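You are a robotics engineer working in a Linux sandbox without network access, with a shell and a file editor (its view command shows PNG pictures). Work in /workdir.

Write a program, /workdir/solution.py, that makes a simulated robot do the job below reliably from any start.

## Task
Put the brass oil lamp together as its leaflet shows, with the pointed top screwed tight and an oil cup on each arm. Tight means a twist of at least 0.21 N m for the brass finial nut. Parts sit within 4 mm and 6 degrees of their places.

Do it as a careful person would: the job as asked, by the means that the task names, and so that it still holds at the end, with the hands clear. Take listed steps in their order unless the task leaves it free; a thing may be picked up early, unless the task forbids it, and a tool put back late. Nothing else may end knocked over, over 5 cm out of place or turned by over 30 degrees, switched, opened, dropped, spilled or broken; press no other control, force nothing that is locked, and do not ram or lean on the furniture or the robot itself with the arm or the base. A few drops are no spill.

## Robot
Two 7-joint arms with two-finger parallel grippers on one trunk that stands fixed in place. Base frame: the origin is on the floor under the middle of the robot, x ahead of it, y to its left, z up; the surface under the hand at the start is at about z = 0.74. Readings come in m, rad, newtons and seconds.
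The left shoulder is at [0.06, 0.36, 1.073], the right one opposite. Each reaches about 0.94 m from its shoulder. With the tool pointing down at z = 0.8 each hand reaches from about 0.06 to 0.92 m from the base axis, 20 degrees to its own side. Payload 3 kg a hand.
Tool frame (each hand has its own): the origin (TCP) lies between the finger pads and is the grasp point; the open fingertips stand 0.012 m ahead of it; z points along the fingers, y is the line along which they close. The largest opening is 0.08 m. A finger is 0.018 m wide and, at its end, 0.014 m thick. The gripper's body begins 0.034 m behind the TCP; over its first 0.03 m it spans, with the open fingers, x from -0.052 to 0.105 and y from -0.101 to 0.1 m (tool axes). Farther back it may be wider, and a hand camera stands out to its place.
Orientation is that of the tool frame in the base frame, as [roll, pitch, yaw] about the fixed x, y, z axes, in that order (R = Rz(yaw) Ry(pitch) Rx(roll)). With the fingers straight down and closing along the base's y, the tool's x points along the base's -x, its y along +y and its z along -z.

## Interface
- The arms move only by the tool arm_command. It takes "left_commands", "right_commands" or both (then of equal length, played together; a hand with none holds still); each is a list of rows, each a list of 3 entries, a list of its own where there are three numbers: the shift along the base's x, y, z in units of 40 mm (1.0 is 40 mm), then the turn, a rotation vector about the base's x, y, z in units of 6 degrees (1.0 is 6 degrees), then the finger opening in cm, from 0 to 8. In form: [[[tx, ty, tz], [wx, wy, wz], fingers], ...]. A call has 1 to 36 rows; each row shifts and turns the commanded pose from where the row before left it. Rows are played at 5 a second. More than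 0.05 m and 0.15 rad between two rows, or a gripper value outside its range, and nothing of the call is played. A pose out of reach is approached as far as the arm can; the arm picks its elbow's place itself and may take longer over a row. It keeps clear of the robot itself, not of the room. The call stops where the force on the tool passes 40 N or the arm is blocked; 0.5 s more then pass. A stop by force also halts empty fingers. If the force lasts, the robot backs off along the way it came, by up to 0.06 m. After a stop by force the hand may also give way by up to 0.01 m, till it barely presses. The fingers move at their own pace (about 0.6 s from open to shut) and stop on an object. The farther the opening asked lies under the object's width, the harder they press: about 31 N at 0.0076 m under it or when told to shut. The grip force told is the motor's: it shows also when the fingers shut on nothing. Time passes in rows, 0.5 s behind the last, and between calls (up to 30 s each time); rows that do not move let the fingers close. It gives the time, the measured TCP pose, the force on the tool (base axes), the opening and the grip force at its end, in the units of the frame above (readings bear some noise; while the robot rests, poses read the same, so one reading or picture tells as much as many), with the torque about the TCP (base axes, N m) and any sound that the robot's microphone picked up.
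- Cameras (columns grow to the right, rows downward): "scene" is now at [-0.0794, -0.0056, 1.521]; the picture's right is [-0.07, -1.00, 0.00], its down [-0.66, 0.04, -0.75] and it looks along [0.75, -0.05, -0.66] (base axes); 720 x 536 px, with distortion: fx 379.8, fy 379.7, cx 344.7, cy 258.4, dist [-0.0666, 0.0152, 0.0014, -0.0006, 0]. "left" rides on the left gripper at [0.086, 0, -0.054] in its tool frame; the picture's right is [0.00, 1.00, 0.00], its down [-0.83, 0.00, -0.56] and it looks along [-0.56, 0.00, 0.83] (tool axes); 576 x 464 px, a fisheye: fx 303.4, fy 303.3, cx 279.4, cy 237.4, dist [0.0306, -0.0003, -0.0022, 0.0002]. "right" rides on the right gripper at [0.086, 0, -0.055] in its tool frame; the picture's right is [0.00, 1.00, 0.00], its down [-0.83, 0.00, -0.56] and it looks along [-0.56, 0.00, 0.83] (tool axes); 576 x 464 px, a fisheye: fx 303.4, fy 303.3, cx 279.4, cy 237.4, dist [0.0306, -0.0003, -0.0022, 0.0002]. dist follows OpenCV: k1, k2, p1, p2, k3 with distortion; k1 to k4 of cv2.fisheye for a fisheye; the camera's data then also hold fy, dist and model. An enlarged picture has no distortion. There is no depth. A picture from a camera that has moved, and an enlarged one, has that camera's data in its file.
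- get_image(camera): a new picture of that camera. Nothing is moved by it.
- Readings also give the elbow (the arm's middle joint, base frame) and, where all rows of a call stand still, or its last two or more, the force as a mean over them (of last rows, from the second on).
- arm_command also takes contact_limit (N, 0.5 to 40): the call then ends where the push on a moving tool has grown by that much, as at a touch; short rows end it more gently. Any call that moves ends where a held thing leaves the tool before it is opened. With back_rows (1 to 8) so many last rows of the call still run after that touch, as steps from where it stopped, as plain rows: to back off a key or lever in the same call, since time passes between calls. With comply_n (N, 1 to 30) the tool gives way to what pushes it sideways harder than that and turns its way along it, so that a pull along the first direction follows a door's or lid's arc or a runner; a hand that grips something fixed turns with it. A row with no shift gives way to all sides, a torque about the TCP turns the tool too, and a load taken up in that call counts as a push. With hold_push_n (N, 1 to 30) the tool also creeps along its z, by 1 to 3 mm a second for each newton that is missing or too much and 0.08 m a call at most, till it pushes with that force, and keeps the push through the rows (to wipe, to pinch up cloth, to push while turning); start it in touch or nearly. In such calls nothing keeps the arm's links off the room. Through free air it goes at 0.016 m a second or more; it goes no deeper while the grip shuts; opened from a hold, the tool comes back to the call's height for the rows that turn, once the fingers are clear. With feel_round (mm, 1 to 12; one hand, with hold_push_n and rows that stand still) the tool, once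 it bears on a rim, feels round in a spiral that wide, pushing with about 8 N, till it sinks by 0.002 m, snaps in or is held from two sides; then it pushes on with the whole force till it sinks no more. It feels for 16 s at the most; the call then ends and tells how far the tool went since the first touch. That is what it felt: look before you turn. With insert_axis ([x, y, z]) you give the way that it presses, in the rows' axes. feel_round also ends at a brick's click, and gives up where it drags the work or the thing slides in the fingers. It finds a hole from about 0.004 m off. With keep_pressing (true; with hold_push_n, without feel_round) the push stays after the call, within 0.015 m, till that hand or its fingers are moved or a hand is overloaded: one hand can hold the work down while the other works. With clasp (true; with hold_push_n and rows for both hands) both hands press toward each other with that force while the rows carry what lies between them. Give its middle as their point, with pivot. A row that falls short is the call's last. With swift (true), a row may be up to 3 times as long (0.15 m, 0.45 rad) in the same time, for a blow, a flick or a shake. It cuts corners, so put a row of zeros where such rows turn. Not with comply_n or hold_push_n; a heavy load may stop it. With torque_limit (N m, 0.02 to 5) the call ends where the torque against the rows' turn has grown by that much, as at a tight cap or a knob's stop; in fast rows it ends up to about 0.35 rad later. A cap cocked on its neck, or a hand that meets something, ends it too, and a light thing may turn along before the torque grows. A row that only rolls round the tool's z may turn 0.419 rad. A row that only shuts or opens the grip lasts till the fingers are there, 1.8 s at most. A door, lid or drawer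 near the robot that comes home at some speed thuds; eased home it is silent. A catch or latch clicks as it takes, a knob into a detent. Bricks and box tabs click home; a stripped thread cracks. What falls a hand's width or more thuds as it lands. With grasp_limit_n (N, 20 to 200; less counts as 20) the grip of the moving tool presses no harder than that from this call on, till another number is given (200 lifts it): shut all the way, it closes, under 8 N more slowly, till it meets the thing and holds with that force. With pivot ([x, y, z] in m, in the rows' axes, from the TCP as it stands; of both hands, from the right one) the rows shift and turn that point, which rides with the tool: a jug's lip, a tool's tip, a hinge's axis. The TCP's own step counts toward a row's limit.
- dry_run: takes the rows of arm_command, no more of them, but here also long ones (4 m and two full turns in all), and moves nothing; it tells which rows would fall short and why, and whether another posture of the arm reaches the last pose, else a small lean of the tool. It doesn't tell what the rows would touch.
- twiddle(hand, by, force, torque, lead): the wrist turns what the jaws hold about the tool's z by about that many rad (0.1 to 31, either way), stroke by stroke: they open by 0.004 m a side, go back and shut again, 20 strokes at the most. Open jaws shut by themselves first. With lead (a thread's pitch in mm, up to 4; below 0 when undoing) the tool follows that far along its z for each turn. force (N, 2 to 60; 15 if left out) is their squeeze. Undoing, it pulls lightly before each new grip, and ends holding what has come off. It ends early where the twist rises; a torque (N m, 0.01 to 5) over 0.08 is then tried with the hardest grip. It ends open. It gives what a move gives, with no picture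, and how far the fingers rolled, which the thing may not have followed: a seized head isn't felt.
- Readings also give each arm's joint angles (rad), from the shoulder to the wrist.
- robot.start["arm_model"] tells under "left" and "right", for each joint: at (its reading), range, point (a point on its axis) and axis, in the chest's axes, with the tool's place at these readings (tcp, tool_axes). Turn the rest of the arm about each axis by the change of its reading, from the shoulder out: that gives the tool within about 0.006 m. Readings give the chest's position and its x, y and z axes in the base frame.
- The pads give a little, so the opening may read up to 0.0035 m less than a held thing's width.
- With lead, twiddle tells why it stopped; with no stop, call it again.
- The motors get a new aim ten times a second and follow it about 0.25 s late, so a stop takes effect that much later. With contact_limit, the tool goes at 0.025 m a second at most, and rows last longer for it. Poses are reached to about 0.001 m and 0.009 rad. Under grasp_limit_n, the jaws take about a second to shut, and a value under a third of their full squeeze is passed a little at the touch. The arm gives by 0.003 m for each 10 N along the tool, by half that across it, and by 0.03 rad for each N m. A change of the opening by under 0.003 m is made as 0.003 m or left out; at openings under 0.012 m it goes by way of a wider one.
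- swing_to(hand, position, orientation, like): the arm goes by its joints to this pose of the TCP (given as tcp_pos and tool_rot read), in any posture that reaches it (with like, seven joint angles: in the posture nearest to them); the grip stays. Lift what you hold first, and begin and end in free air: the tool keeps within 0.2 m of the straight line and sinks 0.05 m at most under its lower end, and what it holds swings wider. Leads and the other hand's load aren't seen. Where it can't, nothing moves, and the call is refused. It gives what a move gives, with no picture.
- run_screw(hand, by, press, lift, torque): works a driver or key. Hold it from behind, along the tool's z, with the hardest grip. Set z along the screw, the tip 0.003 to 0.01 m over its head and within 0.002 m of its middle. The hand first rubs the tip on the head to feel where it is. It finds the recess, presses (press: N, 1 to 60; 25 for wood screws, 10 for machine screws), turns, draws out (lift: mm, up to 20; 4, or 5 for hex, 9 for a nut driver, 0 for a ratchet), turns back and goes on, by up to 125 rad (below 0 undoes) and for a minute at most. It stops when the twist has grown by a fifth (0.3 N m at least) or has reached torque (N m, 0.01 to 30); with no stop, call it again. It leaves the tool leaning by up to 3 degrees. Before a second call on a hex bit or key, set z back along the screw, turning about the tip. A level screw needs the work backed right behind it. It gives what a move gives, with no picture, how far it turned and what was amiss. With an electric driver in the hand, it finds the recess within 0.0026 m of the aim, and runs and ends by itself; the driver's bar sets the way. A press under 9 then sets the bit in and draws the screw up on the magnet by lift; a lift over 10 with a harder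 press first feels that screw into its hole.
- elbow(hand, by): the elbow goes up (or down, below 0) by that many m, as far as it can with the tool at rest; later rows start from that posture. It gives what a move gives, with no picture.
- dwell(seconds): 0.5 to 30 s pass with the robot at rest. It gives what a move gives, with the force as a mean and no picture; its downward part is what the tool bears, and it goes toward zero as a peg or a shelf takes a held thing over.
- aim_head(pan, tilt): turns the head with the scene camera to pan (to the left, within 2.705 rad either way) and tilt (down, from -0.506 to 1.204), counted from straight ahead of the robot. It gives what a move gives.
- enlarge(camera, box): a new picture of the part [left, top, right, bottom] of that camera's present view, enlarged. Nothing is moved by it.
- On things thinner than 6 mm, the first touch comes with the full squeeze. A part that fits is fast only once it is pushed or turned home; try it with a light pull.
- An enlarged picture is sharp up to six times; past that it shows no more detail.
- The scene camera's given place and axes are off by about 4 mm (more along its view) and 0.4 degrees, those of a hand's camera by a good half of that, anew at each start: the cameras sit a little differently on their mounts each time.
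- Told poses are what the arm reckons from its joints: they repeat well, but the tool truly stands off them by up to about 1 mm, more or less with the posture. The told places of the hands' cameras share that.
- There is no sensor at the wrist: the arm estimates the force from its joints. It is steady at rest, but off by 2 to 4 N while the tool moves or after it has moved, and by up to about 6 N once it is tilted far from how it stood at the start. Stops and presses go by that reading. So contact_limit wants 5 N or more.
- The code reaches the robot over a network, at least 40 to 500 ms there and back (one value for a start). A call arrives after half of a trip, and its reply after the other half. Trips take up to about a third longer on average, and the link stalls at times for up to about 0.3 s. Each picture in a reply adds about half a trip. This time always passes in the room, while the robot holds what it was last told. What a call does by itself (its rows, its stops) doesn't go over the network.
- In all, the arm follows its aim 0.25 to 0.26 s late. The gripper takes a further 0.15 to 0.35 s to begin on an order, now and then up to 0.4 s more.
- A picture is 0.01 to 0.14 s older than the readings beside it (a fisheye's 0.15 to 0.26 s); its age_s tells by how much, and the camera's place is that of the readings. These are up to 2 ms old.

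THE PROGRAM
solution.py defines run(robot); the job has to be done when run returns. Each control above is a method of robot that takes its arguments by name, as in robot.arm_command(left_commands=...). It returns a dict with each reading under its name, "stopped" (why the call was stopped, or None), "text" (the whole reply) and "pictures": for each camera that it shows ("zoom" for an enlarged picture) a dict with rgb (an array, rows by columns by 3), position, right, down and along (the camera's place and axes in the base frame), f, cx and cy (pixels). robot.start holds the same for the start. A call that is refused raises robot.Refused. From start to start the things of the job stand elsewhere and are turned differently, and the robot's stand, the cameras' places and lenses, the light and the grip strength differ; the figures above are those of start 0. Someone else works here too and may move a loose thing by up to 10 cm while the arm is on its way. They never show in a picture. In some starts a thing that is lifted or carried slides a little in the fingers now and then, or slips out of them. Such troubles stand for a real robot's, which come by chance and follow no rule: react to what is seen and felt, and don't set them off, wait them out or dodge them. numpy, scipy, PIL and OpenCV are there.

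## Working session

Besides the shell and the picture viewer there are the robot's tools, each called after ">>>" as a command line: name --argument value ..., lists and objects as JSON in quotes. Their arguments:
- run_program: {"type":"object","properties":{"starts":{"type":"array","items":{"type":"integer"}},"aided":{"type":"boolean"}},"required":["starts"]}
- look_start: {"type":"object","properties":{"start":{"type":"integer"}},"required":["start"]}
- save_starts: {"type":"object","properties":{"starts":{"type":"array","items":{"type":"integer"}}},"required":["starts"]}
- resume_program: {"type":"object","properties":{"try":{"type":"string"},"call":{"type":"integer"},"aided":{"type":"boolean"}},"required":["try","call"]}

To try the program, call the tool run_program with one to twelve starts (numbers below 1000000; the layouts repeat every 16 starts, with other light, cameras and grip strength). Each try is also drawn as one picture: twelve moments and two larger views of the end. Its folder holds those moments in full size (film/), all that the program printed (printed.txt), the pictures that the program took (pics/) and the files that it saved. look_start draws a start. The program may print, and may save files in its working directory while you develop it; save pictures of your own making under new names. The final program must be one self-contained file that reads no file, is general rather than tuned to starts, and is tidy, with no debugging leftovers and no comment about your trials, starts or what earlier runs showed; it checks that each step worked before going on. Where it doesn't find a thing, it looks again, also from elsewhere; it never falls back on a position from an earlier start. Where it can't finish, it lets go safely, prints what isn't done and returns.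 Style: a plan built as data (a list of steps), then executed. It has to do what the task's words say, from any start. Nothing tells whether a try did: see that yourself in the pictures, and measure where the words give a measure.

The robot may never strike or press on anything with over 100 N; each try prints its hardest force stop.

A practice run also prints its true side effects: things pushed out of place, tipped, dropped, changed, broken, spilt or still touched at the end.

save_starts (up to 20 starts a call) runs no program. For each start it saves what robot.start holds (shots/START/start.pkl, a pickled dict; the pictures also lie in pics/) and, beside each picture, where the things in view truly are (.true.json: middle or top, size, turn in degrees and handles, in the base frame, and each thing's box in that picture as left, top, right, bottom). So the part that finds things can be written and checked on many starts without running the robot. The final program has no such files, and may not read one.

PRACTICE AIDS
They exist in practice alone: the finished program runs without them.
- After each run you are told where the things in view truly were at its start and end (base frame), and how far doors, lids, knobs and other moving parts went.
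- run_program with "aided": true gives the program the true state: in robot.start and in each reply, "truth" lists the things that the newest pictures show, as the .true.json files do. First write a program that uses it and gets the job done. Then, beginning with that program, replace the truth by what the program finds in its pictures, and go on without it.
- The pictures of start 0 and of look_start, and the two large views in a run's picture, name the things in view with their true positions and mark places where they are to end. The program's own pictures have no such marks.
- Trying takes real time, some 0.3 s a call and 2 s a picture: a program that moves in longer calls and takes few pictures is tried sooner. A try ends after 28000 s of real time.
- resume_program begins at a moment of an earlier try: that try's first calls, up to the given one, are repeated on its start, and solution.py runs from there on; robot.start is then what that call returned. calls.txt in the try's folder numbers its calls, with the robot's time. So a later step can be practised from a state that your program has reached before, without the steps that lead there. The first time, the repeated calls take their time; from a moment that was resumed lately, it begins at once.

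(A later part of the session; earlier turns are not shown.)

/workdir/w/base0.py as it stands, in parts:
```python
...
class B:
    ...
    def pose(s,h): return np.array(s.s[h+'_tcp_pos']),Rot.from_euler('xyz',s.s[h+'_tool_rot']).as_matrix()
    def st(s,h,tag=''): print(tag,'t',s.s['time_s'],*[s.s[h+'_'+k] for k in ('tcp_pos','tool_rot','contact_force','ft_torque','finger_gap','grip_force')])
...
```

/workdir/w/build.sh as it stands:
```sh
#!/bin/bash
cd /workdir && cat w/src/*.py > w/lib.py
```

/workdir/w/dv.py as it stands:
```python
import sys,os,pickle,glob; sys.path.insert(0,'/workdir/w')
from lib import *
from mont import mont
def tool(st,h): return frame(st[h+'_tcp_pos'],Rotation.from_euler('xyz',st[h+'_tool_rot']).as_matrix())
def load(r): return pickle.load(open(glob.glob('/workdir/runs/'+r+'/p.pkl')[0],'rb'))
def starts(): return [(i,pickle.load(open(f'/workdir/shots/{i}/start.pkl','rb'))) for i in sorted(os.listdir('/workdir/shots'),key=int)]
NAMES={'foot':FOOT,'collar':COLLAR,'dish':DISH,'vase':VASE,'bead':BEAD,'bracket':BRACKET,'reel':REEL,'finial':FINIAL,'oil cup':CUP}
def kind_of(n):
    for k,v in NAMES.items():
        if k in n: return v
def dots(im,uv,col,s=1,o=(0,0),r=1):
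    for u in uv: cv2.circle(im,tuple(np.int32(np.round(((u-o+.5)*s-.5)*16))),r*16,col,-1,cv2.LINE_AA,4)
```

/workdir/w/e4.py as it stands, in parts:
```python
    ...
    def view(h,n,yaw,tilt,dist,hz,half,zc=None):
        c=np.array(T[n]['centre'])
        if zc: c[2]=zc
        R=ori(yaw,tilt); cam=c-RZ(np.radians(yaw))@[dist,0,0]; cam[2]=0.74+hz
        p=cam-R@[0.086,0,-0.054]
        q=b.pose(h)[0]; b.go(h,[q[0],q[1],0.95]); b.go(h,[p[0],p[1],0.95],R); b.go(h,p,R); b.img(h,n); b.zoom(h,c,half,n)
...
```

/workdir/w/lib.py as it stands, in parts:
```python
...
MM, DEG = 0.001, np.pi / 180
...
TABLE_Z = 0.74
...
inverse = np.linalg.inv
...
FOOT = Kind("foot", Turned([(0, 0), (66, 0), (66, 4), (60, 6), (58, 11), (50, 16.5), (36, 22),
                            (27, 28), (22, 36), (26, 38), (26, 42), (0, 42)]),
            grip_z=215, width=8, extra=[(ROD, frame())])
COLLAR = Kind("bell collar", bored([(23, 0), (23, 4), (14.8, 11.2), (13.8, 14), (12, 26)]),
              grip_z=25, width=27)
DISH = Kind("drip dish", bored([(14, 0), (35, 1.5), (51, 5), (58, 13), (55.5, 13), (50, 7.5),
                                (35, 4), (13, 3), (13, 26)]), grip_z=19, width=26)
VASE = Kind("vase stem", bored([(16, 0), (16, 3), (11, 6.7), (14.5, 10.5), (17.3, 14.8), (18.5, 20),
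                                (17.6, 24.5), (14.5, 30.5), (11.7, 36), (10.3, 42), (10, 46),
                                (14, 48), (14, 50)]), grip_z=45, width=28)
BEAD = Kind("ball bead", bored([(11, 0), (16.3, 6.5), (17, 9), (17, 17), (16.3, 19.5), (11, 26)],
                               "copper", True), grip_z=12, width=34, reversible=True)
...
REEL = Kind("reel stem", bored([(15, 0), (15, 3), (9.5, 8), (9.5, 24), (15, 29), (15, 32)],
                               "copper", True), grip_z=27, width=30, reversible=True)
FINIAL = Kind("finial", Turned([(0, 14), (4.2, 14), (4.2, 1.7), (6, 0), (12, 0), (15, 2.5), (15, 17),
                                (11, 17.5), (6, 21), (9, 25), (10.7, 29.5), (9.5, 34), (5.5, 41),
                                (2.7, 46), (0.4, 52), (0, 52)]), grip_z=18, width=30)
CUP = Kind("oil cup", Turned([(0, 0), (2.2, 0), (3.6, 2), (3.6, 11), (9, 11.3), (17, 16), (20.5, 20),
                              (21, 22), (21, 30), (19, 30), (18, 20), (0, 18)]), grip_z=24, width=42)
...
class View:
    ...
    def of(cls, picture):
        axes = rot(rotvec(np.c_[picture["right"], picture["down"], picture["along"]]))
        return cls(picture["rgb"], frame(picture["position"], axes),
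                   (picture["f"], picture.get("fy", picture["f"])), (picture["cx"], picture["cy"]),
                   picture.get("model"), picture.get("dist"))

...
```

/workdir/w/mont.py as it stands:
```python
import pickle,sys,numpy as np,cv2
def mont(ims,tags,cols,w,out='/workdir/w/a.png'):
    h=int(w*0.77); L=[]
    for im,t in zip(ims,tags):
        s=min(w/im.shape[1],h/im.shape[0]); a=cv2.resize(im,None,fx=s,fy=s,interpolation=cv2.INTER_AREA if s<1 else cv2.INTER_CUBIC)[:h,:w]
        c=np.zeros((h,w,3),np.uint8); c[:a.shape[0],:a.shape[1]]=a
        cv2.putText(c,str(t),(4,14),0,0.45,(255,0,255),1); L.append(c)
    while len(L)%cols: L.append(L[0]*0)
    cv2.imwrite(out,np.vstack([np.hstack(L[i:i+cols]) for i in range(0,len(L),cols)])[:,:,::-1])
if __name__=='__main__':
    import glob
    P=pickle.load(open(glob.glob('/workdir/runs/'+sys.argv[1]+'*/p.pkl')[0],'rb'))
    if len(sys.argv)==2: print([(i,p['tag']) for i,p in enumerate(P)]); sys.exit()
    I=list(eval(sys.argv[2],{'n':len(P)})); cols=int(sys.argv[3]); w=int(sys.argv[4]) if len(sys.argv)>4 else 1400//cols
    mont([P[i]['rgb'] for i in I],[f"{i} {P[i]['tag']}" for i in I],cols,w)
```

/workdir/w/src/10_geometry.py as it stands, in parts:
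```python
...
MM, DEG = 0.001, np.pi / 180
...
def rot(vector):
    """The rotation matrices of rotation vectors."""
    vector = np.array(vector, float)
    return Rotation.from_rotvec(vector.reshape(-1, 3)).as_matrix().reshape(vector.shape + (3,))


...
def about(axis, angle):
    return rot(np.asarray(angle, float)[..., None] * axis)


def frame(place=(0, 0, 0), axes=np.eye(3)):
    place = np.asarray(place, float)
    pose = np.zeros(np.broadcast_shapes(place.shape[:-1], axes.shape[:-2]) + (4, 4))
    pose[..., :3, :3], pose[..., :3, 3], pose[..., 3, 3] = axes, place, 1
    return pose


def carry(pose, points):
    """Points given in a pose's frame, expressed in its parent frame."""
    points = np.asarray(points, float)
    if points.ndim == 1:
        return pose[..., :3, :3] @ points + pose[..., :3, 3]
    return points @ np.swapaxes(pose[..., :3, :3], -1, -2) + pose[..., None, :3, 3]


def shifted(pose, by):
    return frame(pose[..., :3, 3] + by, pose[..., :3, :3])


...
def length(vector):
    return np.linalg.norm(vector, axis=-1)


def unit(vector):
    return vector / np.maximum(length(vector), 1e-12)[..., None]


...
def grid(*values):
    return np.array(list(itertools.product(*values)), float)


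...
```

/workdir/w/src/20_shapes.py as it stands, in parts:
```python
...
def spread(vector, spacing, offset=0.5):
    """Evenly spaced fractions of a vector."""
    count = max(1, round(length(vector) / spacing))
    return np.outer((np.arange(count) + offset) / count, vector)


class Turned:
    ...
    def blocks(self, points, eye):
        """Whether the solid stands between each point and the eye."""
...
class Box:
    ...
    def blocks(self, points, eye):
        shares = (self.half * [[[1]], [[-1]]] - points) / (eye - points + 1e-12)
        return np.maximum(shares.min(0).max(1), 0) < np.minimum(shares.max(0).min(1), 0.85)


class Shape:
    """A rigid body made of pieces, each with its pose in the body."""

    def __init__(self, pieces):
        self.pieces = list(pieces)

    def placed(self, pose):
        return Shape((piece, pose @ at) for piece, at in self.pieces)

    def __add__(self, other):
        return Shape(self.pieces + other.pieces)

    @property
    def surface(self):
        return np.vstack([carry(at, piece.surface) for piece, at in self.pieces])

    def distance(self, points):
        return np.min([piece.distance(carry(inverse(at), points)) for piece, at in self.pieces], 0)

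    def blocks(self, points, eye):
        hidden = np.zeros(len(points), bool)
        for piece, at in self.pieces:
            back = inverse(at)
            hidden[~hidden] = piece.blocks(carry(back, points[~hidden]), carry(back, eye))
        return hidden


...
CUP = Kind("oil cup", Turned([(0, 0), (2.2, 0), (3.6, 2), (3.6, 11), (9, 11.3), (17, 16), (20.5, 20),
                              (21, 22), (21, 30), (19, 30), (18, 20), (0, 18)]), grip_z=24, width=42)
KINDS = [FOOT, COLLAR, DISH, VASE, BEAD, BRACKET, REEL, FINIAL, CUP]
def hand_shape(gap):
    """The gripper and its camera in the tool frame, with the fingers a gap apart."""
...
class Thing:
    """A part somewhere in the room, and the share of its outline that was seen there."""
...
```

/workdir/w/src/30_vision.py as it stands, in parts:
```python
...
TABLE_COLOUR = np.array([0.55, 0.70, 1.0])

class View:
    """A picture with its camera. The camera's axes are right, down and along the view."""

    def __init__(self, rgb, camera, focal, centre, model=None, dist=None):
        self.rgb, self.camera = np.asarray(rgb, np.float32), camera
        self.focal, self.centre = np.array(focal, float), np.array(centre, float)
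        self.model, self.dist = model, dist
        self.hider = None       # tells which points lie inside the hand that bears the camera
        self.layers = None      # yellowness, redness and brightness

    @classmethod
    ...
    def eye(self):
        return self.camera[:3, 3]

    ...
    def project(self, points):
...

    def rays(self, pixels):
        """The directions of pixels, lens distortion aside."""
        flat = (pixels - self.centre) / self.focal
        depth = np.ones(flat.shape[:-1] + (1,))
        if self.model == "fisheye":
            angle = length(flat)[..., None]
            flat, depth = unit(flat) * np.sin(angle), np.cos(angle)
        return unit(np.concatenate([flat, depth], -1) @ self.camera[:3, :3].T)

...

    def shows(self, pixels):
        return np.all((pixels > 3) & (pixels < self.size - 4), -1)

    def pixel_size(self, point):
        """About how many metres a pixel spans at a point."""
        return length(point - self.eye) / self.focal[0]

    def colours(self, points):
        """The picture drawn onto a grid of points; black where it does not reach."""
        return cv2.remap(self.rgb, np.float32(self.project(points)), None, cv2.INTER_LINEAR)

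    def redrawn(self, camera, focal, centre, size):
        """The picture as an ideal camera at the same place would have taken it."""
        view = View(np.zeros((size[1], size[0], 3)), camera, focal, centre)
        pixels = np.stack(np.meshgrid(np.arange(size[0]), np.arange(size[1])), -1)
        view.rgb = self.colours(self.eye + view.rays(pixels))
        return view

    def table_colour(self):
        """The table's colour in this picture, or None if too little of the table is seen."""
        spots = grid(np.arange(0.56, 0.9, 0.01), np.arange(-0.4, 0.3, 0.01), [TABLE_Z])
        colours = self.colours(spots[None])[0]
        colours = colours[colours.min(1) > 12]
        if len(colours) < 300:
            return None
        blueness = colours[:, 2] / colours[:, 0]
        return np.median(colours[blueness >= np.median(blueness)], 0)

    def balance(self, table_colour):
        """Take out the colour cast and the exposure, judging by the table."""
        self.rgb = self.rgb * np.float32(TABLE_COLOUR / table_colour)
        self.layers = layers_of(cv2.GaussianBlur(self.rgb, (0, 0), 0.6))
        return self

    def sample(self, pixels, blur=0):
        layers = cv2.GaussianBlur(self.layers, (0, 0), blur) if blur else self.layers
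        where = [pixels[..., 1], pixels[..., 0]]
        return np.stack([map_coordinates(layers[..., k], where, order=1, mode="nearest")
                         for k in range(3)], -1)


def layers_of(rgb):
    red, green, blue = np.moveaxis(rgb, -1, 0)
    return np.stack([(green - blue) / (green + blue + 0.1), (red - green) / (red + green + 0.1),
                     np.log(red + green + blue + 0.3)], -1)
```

View /workdir/w/a.png

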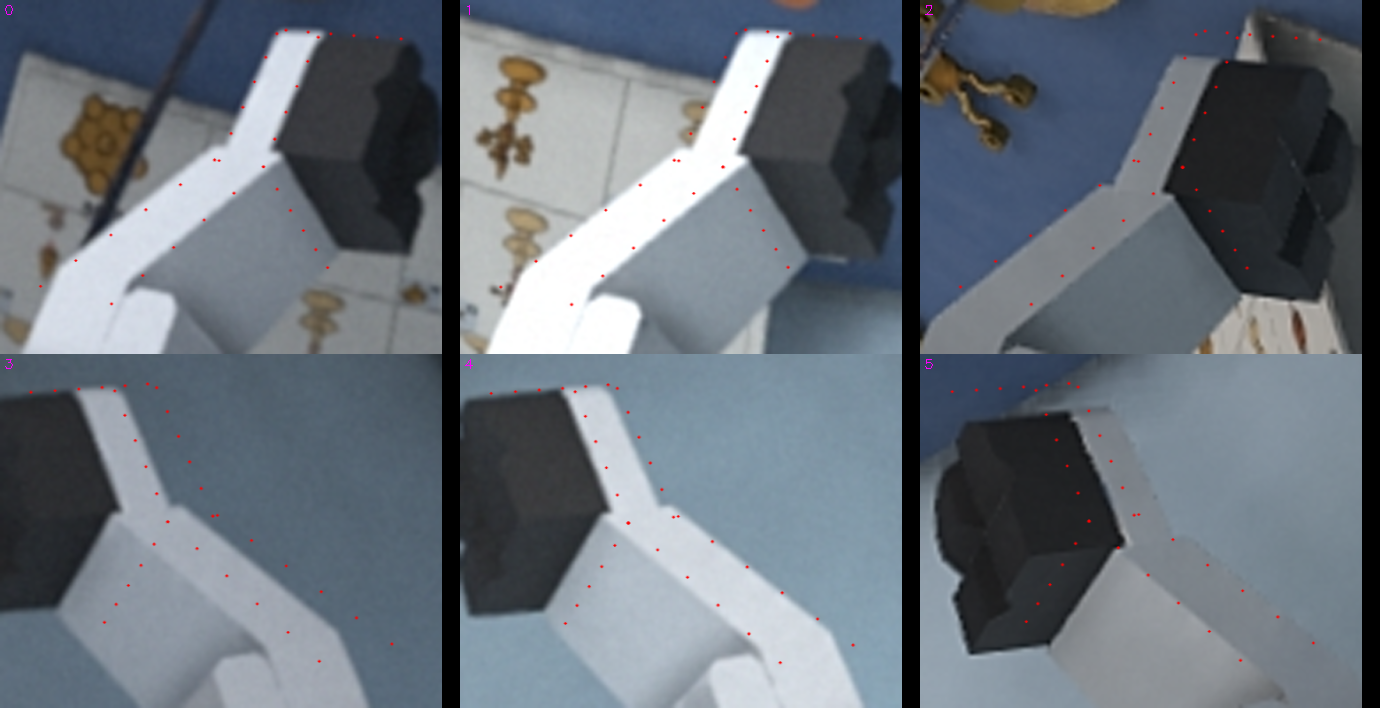

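```bash
cd /workdir && cat > w/t.py <<'E'
from dv import *
def mount_error(view, tool, gap, V=np.array([9,9.7,-6.])):
    seam = np.vstack([spread(Z * 14, 1), spread(X * -15, 1)]) + V
    seam = seam*MM + Y*gap/2
    grey = cv2.GaussianBlur(view.rgb.sum(2), (0, 0), 1)
    def brightness(points):
        pixels = view.project(carry(tool, np.vstack([points, points * [1, -1, 1]]) - errors[:, None]))
        return map_coordinates(grey, [pixels[..., 1], pixels[..., 0]], order=1)
    best = np.zeros(3)
    for step in (1.2 * MM, 0.3 * MM, 0.06 * MM):
        errors = best + grid(*[np.arange(-7, 8)] * 3) * step
        across = Y*max(step,.4*MM)
        contrast = np.sqrt(np.maximum(brightness(seam + across) - brightness(seam - across), 0)).mean(1)
        best = errors[contrast.argmax()]
    return best,contrast.max()
S=starts()
for h in ('left','right'):
    E=[]
    for i,s in S:
        v=View.of(s['pictures'][h]); T=tool(s,h); e,c=mount_error(v,T,s[h+'_finger_gap'])
        E.append([*e/MM,c,*carry(inverse(T),v.eye)/MM])
    E=np.array(E); print(h,E.mean(0).round(2),E.std(0).round(2),E.min(0).round(1),E.max(0).round(1))
for r in ['007_start0','007_start12']:
  for i,p in enumerate(load(r)):
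    if p['cam']!='scene' and 'model' in p:
        h=p['cam']; st=p['state']; v=View.of(p); e,c=mount_error(v,tool(st,h),st[h+'_finger_gap']); print(i,h,st[h+'_finger_gap'],(e/MM).round(1),round(c,1),(carry(inverse(tool(st,h)),v.eye)/MM).round(1))
E
python3 w/t.py
```

```text
left [  0.27  -0.61  -1.9   13.58  86.28   1.15 -55.06] [1.83 1.63 2.66 0.73 0.16 0.17 0.18] [ -3.8  -3.2  -7.9  12.4  86.    0.8 -55.5] [  3.7   2.5   4.2  15.2  86.7   1.6 -54.6]
right [-6.000e-02 -1.060e+00 -2.810e+00  1.415e+01  8.543e+01  1.270e+00
 -5.307e+01] [2.05 1.48 2.46 0.85 0.15 0.18 0.13] [ -4.3  -5.   -8.2  12.4  85.1   0.8 -53.4] [  4.4   2.2   1.4  15.8  85.7   1.7 -52.8]
0 left 0.0551 [ 3.4  1.8 -5.9] 12.8 [ 86.4   1.3 -54.6]
2 left 0.0269 [ 4.4  2.8 -6.5] 14.1 [ 85.9   0.3 -55.1]
3 left 0.0078 [ 6.1  1.7 -8.6] 10.0 [ 86.1   1.2 -55. ]
4 left 0.0551 [ 3.1  1.7 -6.2] 12.0 [ 86.7   1.2 -54.4]
6 left 0.0255 [ 4.   2.3 -6.8] 12.4 [ 86.4   0.8 -54.9]
7 left 0.0238 [10.2  2.2 10.2] 1.7 [ 86.    1.3 -55.1]
9 left 0.0547 [ 3.4  0.9 -4.9] 12.5 [ 86.1   2.2 -55.4]
11 left 0.0275 [ 4.7  2.3 -5.8] 14.3 [ 85.5   0.6 -55.7]
12 left 0.0258 [ 5.   1.8 -6.7] 10.4 [ 86.2   1.2 -55. ]
14 left 0.0547 [ 3.2  2.1 -5.1] 11.6 [ 86.5   0.9 -55.3]
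16 left 0.0333 [ 3.8  2.6 -5.9] 13.7 [ 86.1   0.7 -55.2]
17 left 0.0333 [ 4.1  1.8 -6.1] 10.5 [ 86.3   1.3 -55.2]
19 right 0.0551 [ 1.3 -2.  -5.3] 14.1 [ 86.2   1.5 -52.7]
21 right 0.0241 [ 2.2 -1.3 -5.8] 15.1 [ 85.7   0.7 -53.1]
0 left 0.0551 [ 0.2  2.3 -3.1] 13.8 [ 86.8   1.4 -54.7]
2 left 0.0255 [ 1.1  2.8 -4.4] 14.7 [ 86.5   0.7 -54.7]
3 left 0.008 [ 3.7  2.5 -6. ] 9.9 [ 86.2   1.5 -55. ]
4 left 0.0547 [ 0.7  2.5 -2.3] 12.7 [ 86.3   1.2 -55.3]
6 left 0.0239 [ 1.4  2.5 -3.8] 13.4 [ 86.3   1.2 -55.3]
7 left 0.0239 [-6.8 -7.9  9.6] 1.8 [ 86.1   1.1 -55.3]
9 left 0.0547 [ 0.5  2.9 -2.2] 14.4 [ 86.4   0.9 -55.2]
11 left 0.0274 [ 1.1  2.5 -3.2] 15.4 [ 86.3   1.3 -55.2]
12 left 0.0258 [ 1.9  2.5 -3.9] 11.0 [ 86.   1. -55.]
14 left 0.0547 [ 0.6  2.2 -2.4] 12.9 [ 86.4   1.3 -55.1]
16 left 0.0312 [ 1.4  2.6 -3.7] 14.3 [ 86.2   1.2 -54.9]
17 left 0.0312 [ 1.6  2.5 -3.2] 11.2 [ 86.2   0.9 -55.4]
19 right 0.0551 [-3.4 -2.   0.8] 12.6 [ 85.7   1.5 -53.3]
21 right 0.0247 [-2.4 -1.8 -1.1] 13.6 [ 85.5   1.1 -52.7]
```

```bash
cd /workdir && python3 - <<'E'
s=open('w/src/30_vision.py').read()
s=s.replace('''        self.hider = None       # tells which points lie inside the hand that bears the camera
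        self.layers = None      # yellowness, redness and brightness
''','''        self.cover = Shape([])      # the hand that bears the camera
''')
a=s.index('    def balance(self')
s=s[:a]+'''    def balance(self, table_colour):
        """Take out the colour cast and the exposure, judging by the table."""
        self.rgb = cv2.GaussianBlur(self.rgb * np.float32(TABLE_COLOUR / table_colour), (0, 0), 0.6)
        return self


def tints(rgb):
    """Yellowness and redness of balanced colours."""
    red, green, blue = np.moveaxis(rgb, -1, 0)
    return (green - blue) / (green + blue + 0.1), (red - green) / (red + green + 0.1)


def ramp(value, low, high):
    return np.clip((value - low) / (high - low), 0, 1)


def mount_error(view, tool, gap):
    """How far a hand's camera sits off its told place, by the seams of the dark finger pads."""
    corner = np.array([10.2, 8.8, -4.7]) * MM + Y * gap / 2
    seam = corner + np.vstack([spread(Z * 14 * MM, MM), spread(X * -15 * MM, MM)])
    grey = cv2.GaussianBlur(view.rgb.sum(2), (0, 0), 1)

    def brightness(points, errors):
        both_fingers = np.vstack([points, points * [1, -1, 1]])
        pixels = view.project(carry(tool, both_fingers - errors[:, None]))
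        return cv2.remap(grey, np.float32(pixels), None, cv2.INTER_LINEAR)

    best = np.zeros(3)
    for step in (1.4 * MM, 0.3 * MM, 0.06 * MM):
        errors, across = best + grid(*[np.arange(-7, 8)] * 3) * step, Y * max(step, 0.4 * MM)
        contrast = brightness(seam + across, errors) - brightness(seam - across, errors)
        best = errors[np.sqrt(np.maximum(contrast, 0)).mean(1).argmax()]
    return best


# ------------------------------------------------------------------ fitting shapes to pictures

def visible_edges(view, shape, cover, spacing):
    """A shape's edge points in sight, their outward directions in the picture, and which of
    them lie on its outline."""
    rows = []
    for piece, at in shape.pieces:
        if piece.metal != "steel":
            edges = piece.edges(carry(inverse(at), view.eye), spacing)
            rows.append(np.c_[carry(at, edges[:, :3]), edges[:, 3:6] @ at[:3, :3].T,
                              edges[:, 6:9] @ at[:3, :3].T, edges[:, 9]])
    rows = np.vstack(rows)
    rows = rows[view.shows(view.project(rows[:, :3]))]
    rows = rows[~(shape + cover + view.cover).blocks(rows[:, :3] + 0.3 * MM * rows[:, 6:9], view.eye)]
    points, tangents, normals = rows[:, :3], rows[:, 3:6], rows[:, 6:9]
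    pixels = view.project(points)
    outward = unit(view.project(points + 0.1 * MM * tangents) - pixels)[:, ::-1] * [1, -1]
    outward[np.sum(outward * (view.project(points + 0.1 * MM * normals) - pixels), 1) < 0] *= -1
    behind = view.eye + 10 * (points + 1.5 * MM * normals - view.eye)
    return points, outward, (rows[:, 9] > 0) & ~(shape + cover).blocks(behind, view.eye)


def find_edges(view, pixels, outward, outline, reach):
    """For each pixel, how far outward the likeliest edge lies within reach, and how clear it is."""
    steps = np.arange(-np.ceil(reach) - 3, np.ceil(reach) + 3.1, 0.5)
    lines = pixels[:, None] + steps[:, None] * outward[:, None]
    along = (outward[:, ::-1] * [1, -1])[:, None]
    colours = sum(cv2.remap(view.rgb, np.float32(lines + k * along), None, cv2.INTER_LINEAR,
                            borderMode=cv2.BORDER_REPLICATE) for k in (-1.5, 0, 1.5)) / 3
    change = (colours[:, 7:-3] - colours[:, 3:-7]) / (colours.mean((1, 2), keepdims=True) + 0.1)
    warmth = sum(tints(colours))
    metal_ends = ramp(warmth[:, :-10] - warmth[:, 10:], 0.03, 0.2) * ramp(warmth[:, :-10], -0.05, 0.1)
    strength = np.hypot(change.mean(2), 2 * (change[..., 0] - change[..., 2]))
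    strength *= np.where(outline[:, None], metal_ends, 1)
    steps, rows = steps[5:-5], np.arange(len(pixels))
    left, middle, right = strength[:, :-2], strength[:, 1:-1], strength[:, 2:]
    peaks = np.where((middle >= left) & (middle >= right), middle, 0)
    best = np.argmax(np.sqrt(peaks) * np.exp(-0.5 * (steps[1:-1] / reach) ** 2), 1)
    fraction = ((right - left) / np.maximum(2 * middle - left - right, 1e-6))[rows, best]
    return steps[1:-1][best] + 0.25 * np.clip(fraction, -1, 1), ramp(peaks[rows, best], 0.08, 0.3)


def fit(view, shape, pose, slack, cover=Shape([]), axes=None, reach=5 * MM):
    """Move a shape until its edges meet those of the picture; returns its pose and its support.

    slack tells how far it may well be off: in mm along, then in degrees about the given axes.
    """
    axes = frame(pose[:3, 3]) if axes is None else axes
    slack = np.array(slack, float) * np.repeat([MM, DEG], 3)
    pixel = view.pixel_size(pose[:3, 3])

    def motion(amounts):
        return axes @ frame(amounts[:3] * slack[:3], rot(amounts[3:] * slack[3:])) @ inverse(axes)

    amounts = np.zeros(6)
    for turn, share in enumerate((1, 1, 0.7, 0.5, 0.35, 0.25, 0.2, 0.2)):
        if turn % 3 == 0:
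            points, outward, outline = visible_edges(view, shape.placed(motion(amounts) @ pose),
                                                     cover, min(5 * pixel, 3 * MM))
            points = carry(inverse(motion(amounts)), points)
            if outline.sum() < 10:
                return pose, 0.0
        pixels = view.project(carry(motion(amounts), points))
        span = max(2.5, share * reach / pixel)
        offsets, clarity = find_edges(view, pixels, outward, outline, span)
        slopes = np.stack([np.sum((view.project(carry(motion(amounts + nudge), points)) - pixels)
                                  * outward, 1) / 0.01 for nudge in 0.01 * np.eye(6)], 1)
        trust = np.where(outline, 1, 0.35 * (1 - share))
        step = np.zeros(6)
        for scale in (span, span / 2, span / 3):
            weights = 0.25 * trust * clarity / (1 + ((offsets - slopes @ step) / scale) ** 2) ** 2
            step = np.linalg.solve(slopes.T * weights @ slopes + np.eye(6),
                                   slopes.T * weights @ offsets - amounts)
        amounts += step
    agreement = clarity * np.exp(-0.5 * (offsets / max(1.0, 0.6 * MM / pixel)) ** 2)
    return motion(amounts) @ pose, np.average(agreement, weights=trust)

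'''
open('w/src/30_vision.py','w').write(s)
E
sed -i '/map_coordinates$/d' w/src/10_geometry.py; w/build.sh
cat >> w/dv.py <<'E'
def true_thing(t):
    k=kind_of(t['name'])
    if k is None: return
    R=about(Z,t['yaw']*DEG)@about(Y,t['tilt']*DEG)
    c=np.array(t['centre']); mid=Z*.119 if k is FOOT else k.middle
    return Thing(k,frame(c-R@mid,R))
def handview(p,err,tc):
    h=p['cam']; st=p['state']; v=View.of(p); T=tool(st,h)
    v.camera=shifted(v.camera,T[:3,:3]@err); v.cover=hand_shape(st[h+'_finger_gap']).placed(T)
    c=v.table_colour(); v.balance(tc if c is None else tc*c.sum()/tc.sum()); return v,T
def calib(i):
    s=pickle.load(open(f'/workdir/shots/{i}/start.pkl','rb'))
    return {h:(mount_error(View.of(s['pictures'][h]),tool(s,h),s[h+'_finger_gap']),View.of(s['pictures'][h]).table_colour()) for h in ('left','right')}
def overlay(v,rgb,shape,pose,cover=Shape([]),W=460):
    pts,out,ol=visible_edges(v,shape.placed(pose),cover,min(4*v.pixel_size(pose[:3,3]),.003)); uv=v.project(pts)
    if len(uv)==0: return rgb
    lo=np.maximum(uv.min(0)-10,0).astype(int); hi=(uv.max(0)+10).astype(int); s=min(W/(hi-lo)[0],W*.77/(hi-lo)[1])
    im=cv2.resize(rgb[lo[1]:hi[1],lo[0]:hi[0]],None,fx=s,fy=s,interpolation=cv2.INTER_CUBIC)
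    dots(im,uv[ol],(255,0,0),s,lo); dots(im,uv[~ol],(0,255,0),s,lo); return im
E
cat > w/t.py <<'E'
from dv import *
import time
np.set_printoptions(suppress=True)
ims=[];tags=[]
for r,n in [('007_start0',0),('007_start12',12)]:
  C=calib(n); print(C)
  P=load(r)
  for i,k in [(0,COLLAR),(2,COLLAR),(2,FOOT),(4,DISH),(6,DISH),(9,VASE),(9,REEL),(9,FINIAL),(11,VASE),(14,BEAD),(16,BEAD),(0,CUP)]:
    p=P[i]; v,T=handview(p,*C[p['cam']])
    th=min([true_thing(t) for t in p['state']['truth'] if kind_of(t['name']) is k],key=lambda t:length(t.middle-v.eye))
    t0=time.time()
    if th.pose[2,3]>.9: pose,s=fit(v,k,th.pose,(5,2,5,2,8,2),axes=T)
    else: pose,s=fit(v,k,th.pose,(10,10,5,0,0,10))
    print(i,k.name,((pose[:3,3]-th.pose[:3,3])/MM).round(1),pose[:3,2].round(3),th.pose[:3,2].round(3),round(s,2),round(time.time()-t0,2))
    if n==0: ims.append(overlay(v,p['rgb'],k,pose,W=350)); tags.append(k.name)
mont(ims,tags,4,350)
E
python3 w/t.py
```

```text
{'left': (array([ 0.00298,  0.00212, -0.00268]), array([46.      , 61.476562, 87.34277 ], dtype=float32)), 'right': (array([ 0.00176, -0.0017 , -0.002  ]), array([ 60.304688,  78.875   , 109.81445 ], dtype=float32))}
0 bell collar [ 0.2  0.8 -1. ] [0. 0. 1.] [0. 0. 1.] 0.85 0.02
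2 bell collar [ 1.4  0.7 -0.7] [-0.007  0.005  1.   ] [0. 0. 1.] 0.83 0.02
2 foot [-0.4 -2.1  0.1] [0. 0. 1.] [0. 0. 1.] 0.82 0.03
4 drip dish [-0.8  1.  -0. ] [0. 0. 1.] [0. 0. 1.] 0.79 0.03
6 drip dish [ 0.3  0.6 -1.4] [0.005 0.001 1.   ] [0. 0. 1.] 0.57 0.03
9 vase stem [ 0.8  1.2 -0.7] [0. 0. 1.] [0. 0. 1.] 0.76 0.02
9 reel stem [ 0.8  2.2 -0.6] [0. 0. 1.] [0. 0. 1.] 0.89 0.02
9 finial [1.4 1.4 0.1] [-0.774  0.57  -0.276] [-0.778  0.565 -0.276] 0.65 0.02
11 vase stem [ 0.   0.6 -0.4] [ 0.01  -0.007  1.   ] [0. 0. 1.] 0.75 0.03
14 ball bead [-0.1  0.  -2.2] [0. 0. 1.] [0. 0. 1.] 0.84 0.02
16 ball bead [ 1. -0. -1.] [ 0.037 -0.031  0.999] [ 0.015 -0.008  1.   ] 0.68 0.02
0 oil cup [-1.   1.5 -0.3] [0. 0. 1.] [0. 0. 1.] 0.67 0.02
{'left': (array([0.0006 , 0.00206, 0.00018]), array([48.90625, 64.10547, 87.     ], dtype=float32)), 'right': (array([-0.00328, -0.00176,  0.00328]), array([48.496094, 64.57324 , 88.      ], dtype=float32))}
0 bell collar [-0.4 -0.1 -1.6] [0. 0. 1.] [0. 0. 1.] 0.88 0.02
2 bell collar [-0.5 -0.5 -0.2] [-0.009  0.002  1.   ] [-0.013 -0.011  1.   ] 0.86 0.02
2 foot [ 2.3 -1.2  1.1] [0. 0. 1.] [0. 0. 1.] 0.83 0.03
4 drip dish [ 0.1 -0.2 -0.4] [0. 0. 1.] [0. 0. 1.] 0.8 0.03
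6 drip dish [-0.7  0.2 -1.9] [ 0.016 -0.01   1.   ] [0.002 0.017 1.   ] 0.64 0.03
9 vase stem [-0.4  0.4 -1.8] [0. 0. 1.] [0. 0. 1.] 0.76 0.02
9 reel stem [ 1.8  0.8 -2.5] [0. 0. 1.] [0. 0. 1.] 0.77 0.02
9 finial [ 2.  -1.2  0.1] [-0.955 -0.212 -0.208] [-0.96  -0.187 -0.208] 0.06 0.02
11 vase stem [-0.8  0.3 -1. ] [ 0.014 -0.004  1.   ] [-0.016 -0.007  1.   ] 0.81 0.03
14 ball bead [-0.2 -0.6 -2.7] [0. 0. 1.] [0. 0. 1.] 0.85 0.02
16 ball bead [-1.4 -0.1 -1.4] [0.145 0.001 0.989] [0.068 0.055 0.996] 0.67 0.02
0 oil cup [-0.7  0.3 -0.8] [0. 0. 1.] [0. 0. 1.] 0.87 0.02
```

View /workdir/w/a.png

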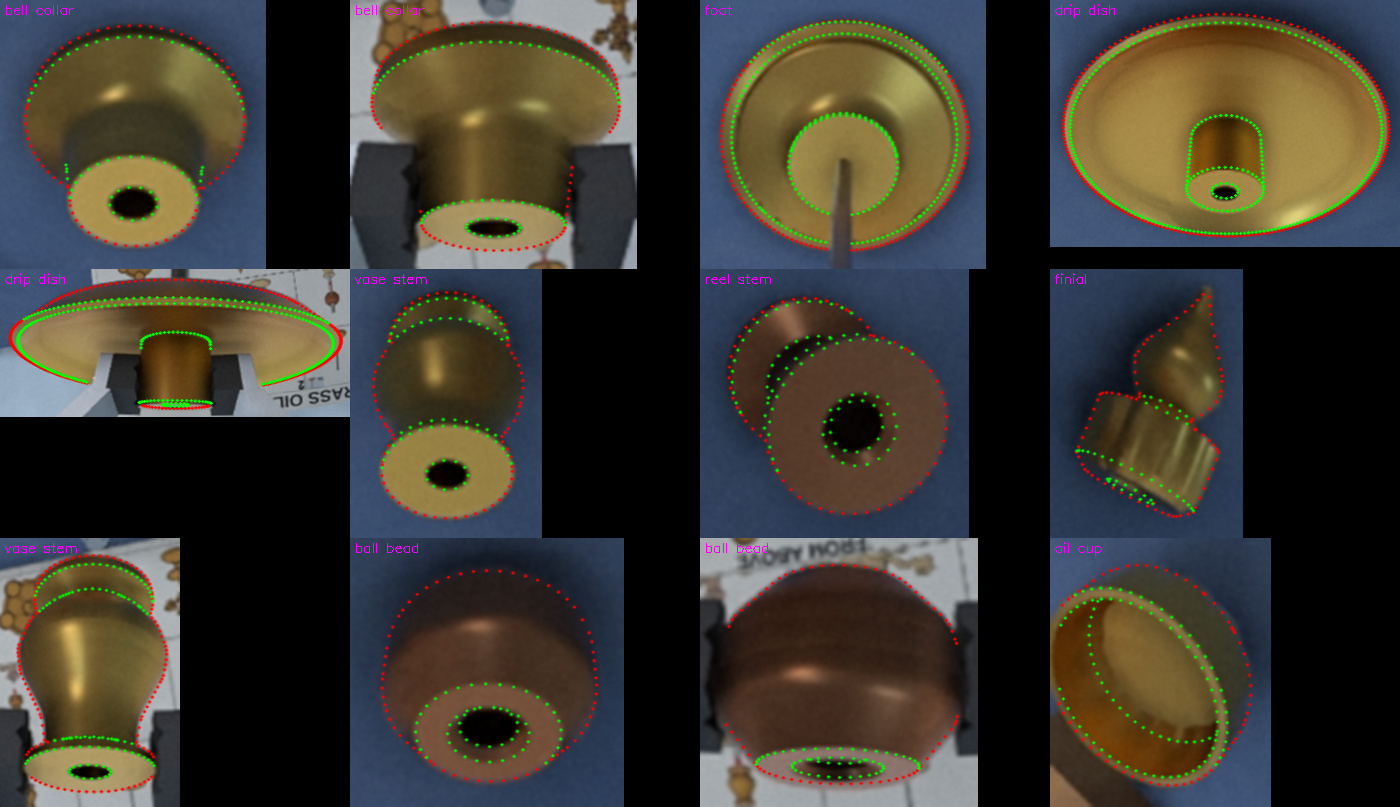

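```bash
cd /workdir && python3 - <<'E'
s=open('w/src/30_vision.py').read()
s=s.replace("[10.2, 8.8, -4.7]","[10.2, 8.8, -5.6]")
a=s.index('    def redrawn('); b=s.index('    def table_colour')
s=s[:a]+'''    def silhouette(self, shape):
        """A generous mask of a placed shape."""
        mask = np.zeros(self.rgb.shape[:2], np.uint8)
        points = shape.surface
        for (column, row), pixel in zip(self.project(points), self.pixel_size(points)):
            if abs(column) + abs(row) < 1e4:
                cv2.circle(mask, (round(column), round(row)), round(5 * MM / pixel), 1, -1)
        return mask > 0

'''+s[b:]
a=s.index('    def colours('); b=s.index('    def silhouette')
s=s[:a]+s[b:]
s=s.replace("colours = self.colours(spots[None])[0]","colours = sample(self.rgb, self.project(spots[None]))[0]")
s=s.replace("return cv2.remap(grey, np.float32(pixels), None, cv2.INTER_LINEAR)","return sample(grey, pixels)")
s=s.replace('''sum(cv2.remap(view.rgb, np.float32(lines + k * along), None, cv2.INTER_LINEAR,
                            borderMode=cv2.BORDER_REPLICATE) for k in (-1.5, 0, 1.5)) / 3''','sum(sample(view.rgb, lines + k * along) for k in (-1.5, 0, 1.5)) / 3')
s=s.replace('''class View:''','''def sample(image, pixels):
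    """An image's values on a two-dimensional array of pixels, zero outside it."""
    return cv2.remap(image, np.float32(pixels), None, cv2.INTER_LINEAR)


class View:''')
a=s.index('    def rays('); b=s.index('    def shows')
s=s[:a]+'''    def ground(self, z):
        """For each pixel, about where its ray meets a level plane."""
        flat = (np.stack(np.meshgrid(*map(np.arange, self.size)), -1) - self.centre) / self.focal
        radius = length(flat)[..., None]
        if self.dist is not None:
            radius = radius / (1 + self.dist[0] * radius ** 2 + self.dist[1] * radius ** 4)
        angle = radius if self.model == "fisheye" else np.arctan(radius)
        rays = np.dstack([unit(flat) * np.sin(angle), np.cos(angle)]) @ self.camera[:3, :3].T
        return self.eye + rays * (z - self.eye[2]) / np.minimum(rays[..., 2:], -1e-3)

'''+s[b:]
s+='''
# ------------------------------------------------------------------ finding things on the table

def materials(view):
    """For each pixel, how much it looks like each material."""
    yellowness, redness = tints(view.rgb)
    warm = ramp(yellowness + redness, -0.05, 0.08) * ramp(view.rgb.sum(2), 0.2, 0.4)
    return {"brass": warm * ramp(yellowness - redness, 0.02, 0.08),
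            "copper": warm * ramp(redness - yellowness, -0.02, 0.03),
            "wood": warm * ramp(yellowness - redness, 0.12, 0.06),
            "table": ramp(yellowness + redness, -0.16, -0.22) * ramp(view.rgb.sum(2), 0.5, 0.9)}


def within_work_area(points):
    return (points[..., 0] > 0.25) & (length(points[..., :2]) < 1.2) & (np.abs(points[..., 1]) < 0.8)


def slide_into_place(view, mask, kind, pose):
    """The best match to a mask of a part slid about on the table: its quality and its pose."""
    points, outward, outline = visible_edges(view, kind.placed(pose), Shape([]), 4 * MM)
    if outline.sum() < 10:
        return 0.0, pose
    middle = carry(pose, kind.middle)
    steps = np.linspace(-1, 1, 19) * np.clip(kind.radius, 0.022, 0.032)
    shifts = grid(steps, steps, [0])
    pixels = view.project(points[outline]) + (view.project(middle + shifts) - view.project(middle))[:, None]
    margin = outward[outline] * max(1.5, 2.5 * MM / view.pixel_size(middle))
    quality = np.mean(sample(mask, pixels - margin) * (1 - sample(mask, pixels + margin)), 1)
    return quality.max(), shifted(pose, shifts[quality.argmax()])


def identify(view, masks, spot, kinds, cover):
    """The part that best explains the metal seen about a spot on the table, if any."""
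    guesses = []
    for kind in kinds:
        for rest in kind.rests:
            yaws = (range(0, 72, 8) if kind.symmetry else
                    range(0, 360, 24) if abs(rest[2, 2]) < 0.99 else [0])
            matches = [slide_into_place(view, masks[kind.metal], kind,
                                        frame(spot, about(Z, yaw * DEG)) @ rest) for yaw in yaws]
            guesses += [(*match, kind) for match in sorted(matches, key=lambda m: -m[0])[:2]]
    best = None
    for quality, pose, kind in sorted(guesses, key=lambda guess: -guess[0])[:8]:
        lying = abs(pose[2, 2]) < 0.99
        pose, support = fit(view, kind, pose, (6, 6, 1.5, 0, 0, 12 * (lying or kind.symmetry > 0)),
                            cover, frame(carry(pose, kind.middle)), 3 * MM)
        surface = kind.placed(pose).surface
        pixels = view.project(surface[~(cover + view.cover).blocks(surface, view.eye)])
        if len(pixels) > 0.4 * len(surface):
            support *= np.sqrt(sample(masks[kind.metal], pixels[None]).mean())
            support *= 1 if pose[2, 2] > 0.99 or kind is FINIAL else 0.88
            if support > (best.support if best else 0.45):
                best = Thing(kind, pose, support)
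    return best


def detect(view, kinds, known, area=within_work_area):
    """The parts that lie on the table within an area, the known things aside."""
    masks, ground = materials(view), view.ground(TABLE_Z + 15 * MM)
    metal = np.uint8((masks["brass"] + masks["copper"] > 0.5) & area(ground))
    metal = cv2.morphologyEx(metal, cv2.MORPH_CLOSE, np.ones((5, 5)))
    girth = cv2.distanceTransform(metal, cv2.DIST_L2, 5) * view.pixel_size(ground)
    to_table = cv2.distanceTransform(np.uint8(masks["table"] < 0.5), cv2.DIST_L2, 5)
    girth[to_table * view.pixel_size(ground) > girth + 20 * MM] = 0
    for thing in known:
        girth[view.silhouette(thing.shape)] = 0
    found = []
    while girth.max() > 5.5 * MM:
        seed = np.unravel_index(girth.argmax(), girth.shape)
        near = length(ground - ground[seed]) < girth[seed] + 10 * MM
        metal = max(("brass", "copper"), key=lambda name: masks[name][near].sum())
        cover = combined(thing for thing in known + found if length(thing.middle - ground[seed]) < 0.25)
        thing = identify(view, masks, [*ground[seed][:2], TABLE_Z],
                         [kind for kind in kinds if kind.metal == metal
                          and kind.radius + 6 * MM > girth[seed]], cover)
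        girth[near] = 0
        if thing:
            girth[view.silhouette(thing.shape)] = 0
            if view.shows(view.project(thing.shape.surface)).mean() > 0.85:
                found.append(thing)
    return found

'''
open('w/src/30_vision.py','w').write(s)
s=open('w/src/20_shapes.py').read()
s=s.replace('''    @property
    def upright(self):
        return self.pose[2, 2] > np.cos(12 * DEG)
''','''    @property
    def shape(self):
        return self.kind.placed(self.pose)

    @property
    def upright(self):
        return self.pose[2, 2] > np.cos(12 * DEG)


def combined(things):
    return sum((thing.shape for thing in things), Shape([]))
''').replace("(21, 22), (21, 30), (19, 30), (18, 20), (0, 18)]","(21, 22), (21, 30), (19, 30), (18.5, 21), (15, 15), (0, 15)]")
open('w/src/20_shapes.py','w').write(s)
E
w/build.sh
cat >> w/dv.py <<'E'
def judge(found,truth,v,tol=.015):
    T=[t for t in map(true_thing,truth) if t]; out=[]; sup=[]
    for f in found:
        m=[t for t in T if t.kind is f.kind and length(t.middle-f.middle)<tol and (t.pose[:3,2]@f.pose[:3,2])>.9]
        if m: T.remove(m[0]); sup.append(round(f.support,2))
        else: out.append(f'FALSE {f.kind.name} {f.middle.round(2)} z{f.pose[2,2]:.1f} {f.support:.2f}')
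    for t in T:
        S=t.shape.surface
        if v.shows(v.project(S)).mean()>.95 and v.cover.blocks(S,v.eye).mean()<.2: out.append(f'MISS {t.kind.name} {t.middle.round(2)} d{length(t.middle-v.eye):.2f}')
    return len(sup),min(sup,default=0),out
E
cat > w/t.py <<'E'
from dv import *
import time
np.set_printoptions(suppress=True)
ims=[];tags=[]
for n in (17,18,4,7,28,1003):
  P=load(f'012_start{n}')
  for i in (1,2):
    p=P[i]; v=View.of(p); v.balance(v.table_colour()); t0=time.time()
    F=detect(v,KINDS,[]); print(n,i,round(time.time()-t0,1),*judge(F,P[0]['state']['truth'],v,.025))
    if n in (4,18) :
        m=materials(v); ims.append(np.uint8(np.dstack([m['copper'],m['brass'],m['table']])*255))
mont(ims,range(4),2,640)
E
python3 w/t.py
```

```text
17 1 7.3 7 0.64 ['FALSE finial [0.82 0.22 0.75] z-0.3 0.68', 'MISS finial [0.82 0.22 0.75] d1.20']
17 2 18.0 7 0.63 []
18 1 4.4 3 0.77 ['FALSE finial [0.64 0.23 0.75] z-0.3 0.65', 'FALSE finial [ 1.17 -0.17  0.75] z-0.3 0.46', 'MISS finial [0.64 0.23 0.75] d1.08']
18 2 11.8 9 0.52 ['FALSE oil cup [ 0.67 -0.3   0.75] z-1.0 0.67', 'FALSE finial [ 1.18 -0.17  0.75] z-0.3 0.51', 'MISS oil cup [ 0.65 -0.3   0.76] d1.09']
4 1 4.9 7 0.61 ['FALSE finial [0.71 0.24 0.75] z-0.3 0.66', 'MISS finial [0.71 0.24 0.75] d1.13']
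4 2 13.8 7 0.58 []
7 1 6.1 7 0.68 ['FALSE finial [0.96 0.29 0.75] z-0.3 0.70', 'MISS finial [0.94 0.28 0.75] d1.31']
7 2 17.4 6 0.6 ['FALSE oil cup [ 0.87 -0.79  0.75] z0.7 0.46']
28 1 6.2 8 0.63 ['FALSE finial [0.54 0.23 0.75] z-0.3 0.68', 'MISS finial [0.55 0.23 0.75] d1.02']
28 2 13.1 5 0.62 []
1003 1 7.8 9 0.5 ['FALSE finial [0.73 0.43 0.75] z-0.3 0.71', 'MISS finial [0.74 0.43 0.75] d1.20']
1003 2 14.9 4 0.62 ['FALSE oil cup [ 0.84 -0.79  0.75] z0.7 0.47']
```

View /workdir/w/a.png

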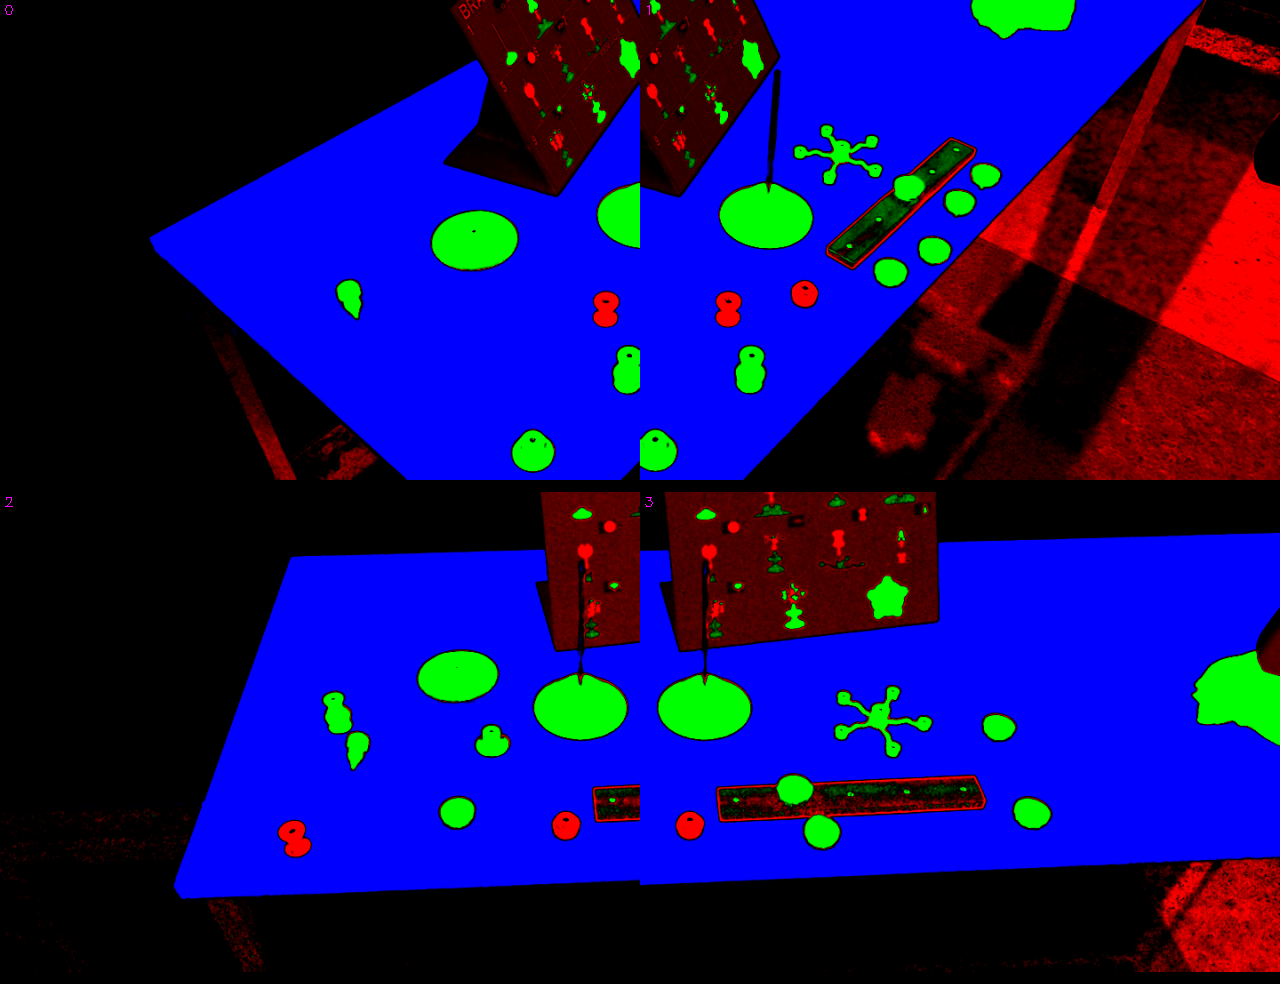

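```bash
cd /workdir && cat > w/t.py <<'E'
from dv import *
ims=[];tags=[]
for n in (17,18,4,7,28,1003):
  P=load(f'012_start{n}')
  t=[t for t in P[0]['state']['truth'] if 'finial' in t['name']][0]; th=true_thing(t)
  for i in (1,3):
    p=P[i]; v=View.of(p)
    if i==3: v,T=handview(p,mount_error(v,tool(p['state'],'left'),.08),v.table_colour())
    else: v.balance(v.table_colour())
    F=detect(v,KINDS,[],lambda g:length(g-th.middle)<.04)
    for f in F[:1]:
        print(n,i,f.kind.name,t['yaw'],t['tilt'],np.arctan2(f.pose[1,2],f.pose[0,2])/DEG,(f.middle-th.middle).round(4),f.support)
        ims.append(overlay(v,p['rgb'],f.kind,f.pose,W=230))
mont(ims,range(12),6,230)
E
python3 w/t.py
```

```text
17 1 finial 78.0 102 14.92296495399902 [ 0.0042  0.0009 -0.0005] 0.6825133471884821
17 3 finial 78.0 102 14.15303194229002 [-0.0005 -0.0008 -0.0006] 0.6939090670314387
18 1 finial 135.0 102 -159.78817649040778 [-0.003   0.0011 -0.0006] 0.646593856478511
18 3 finial 135.0 102 -161.44868985312823 [-0.0003 -0.0013 -0.0007] 0.4999374695492408
4 1 finial 111.0 102 172.74774671084023 [-0.0046  0.0026 -0.0007] 0.6597034558113515
4 3 finial 111.0 102 174.43098729905353 [-0.0001  0.0008 -0.0006] 0.7069729441736629
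7 1 finial 78.0 102 137.15231601784893 [ 0.017   0.0136 -0.0005] 0.6914905611808976
7 3 finial 78.0 102 138.42543631598448 [ 0.0024 -0.0008 -0.0005] 0.5793403489361583
28 1 finial -169.0 102 -99.54336904896331 [-0.007   0.0028 -0.0005] 0.6811594831711442
1003 1 finial -158.0 102 -88.09049209864433 [-0.0062 -0.0025 -0.0004] 0.7095586406795682
1003 3 finial -158.0 102 -91.00991625440822 [-0.0009  0.0016 -0.0007] 0.705440792361594
```

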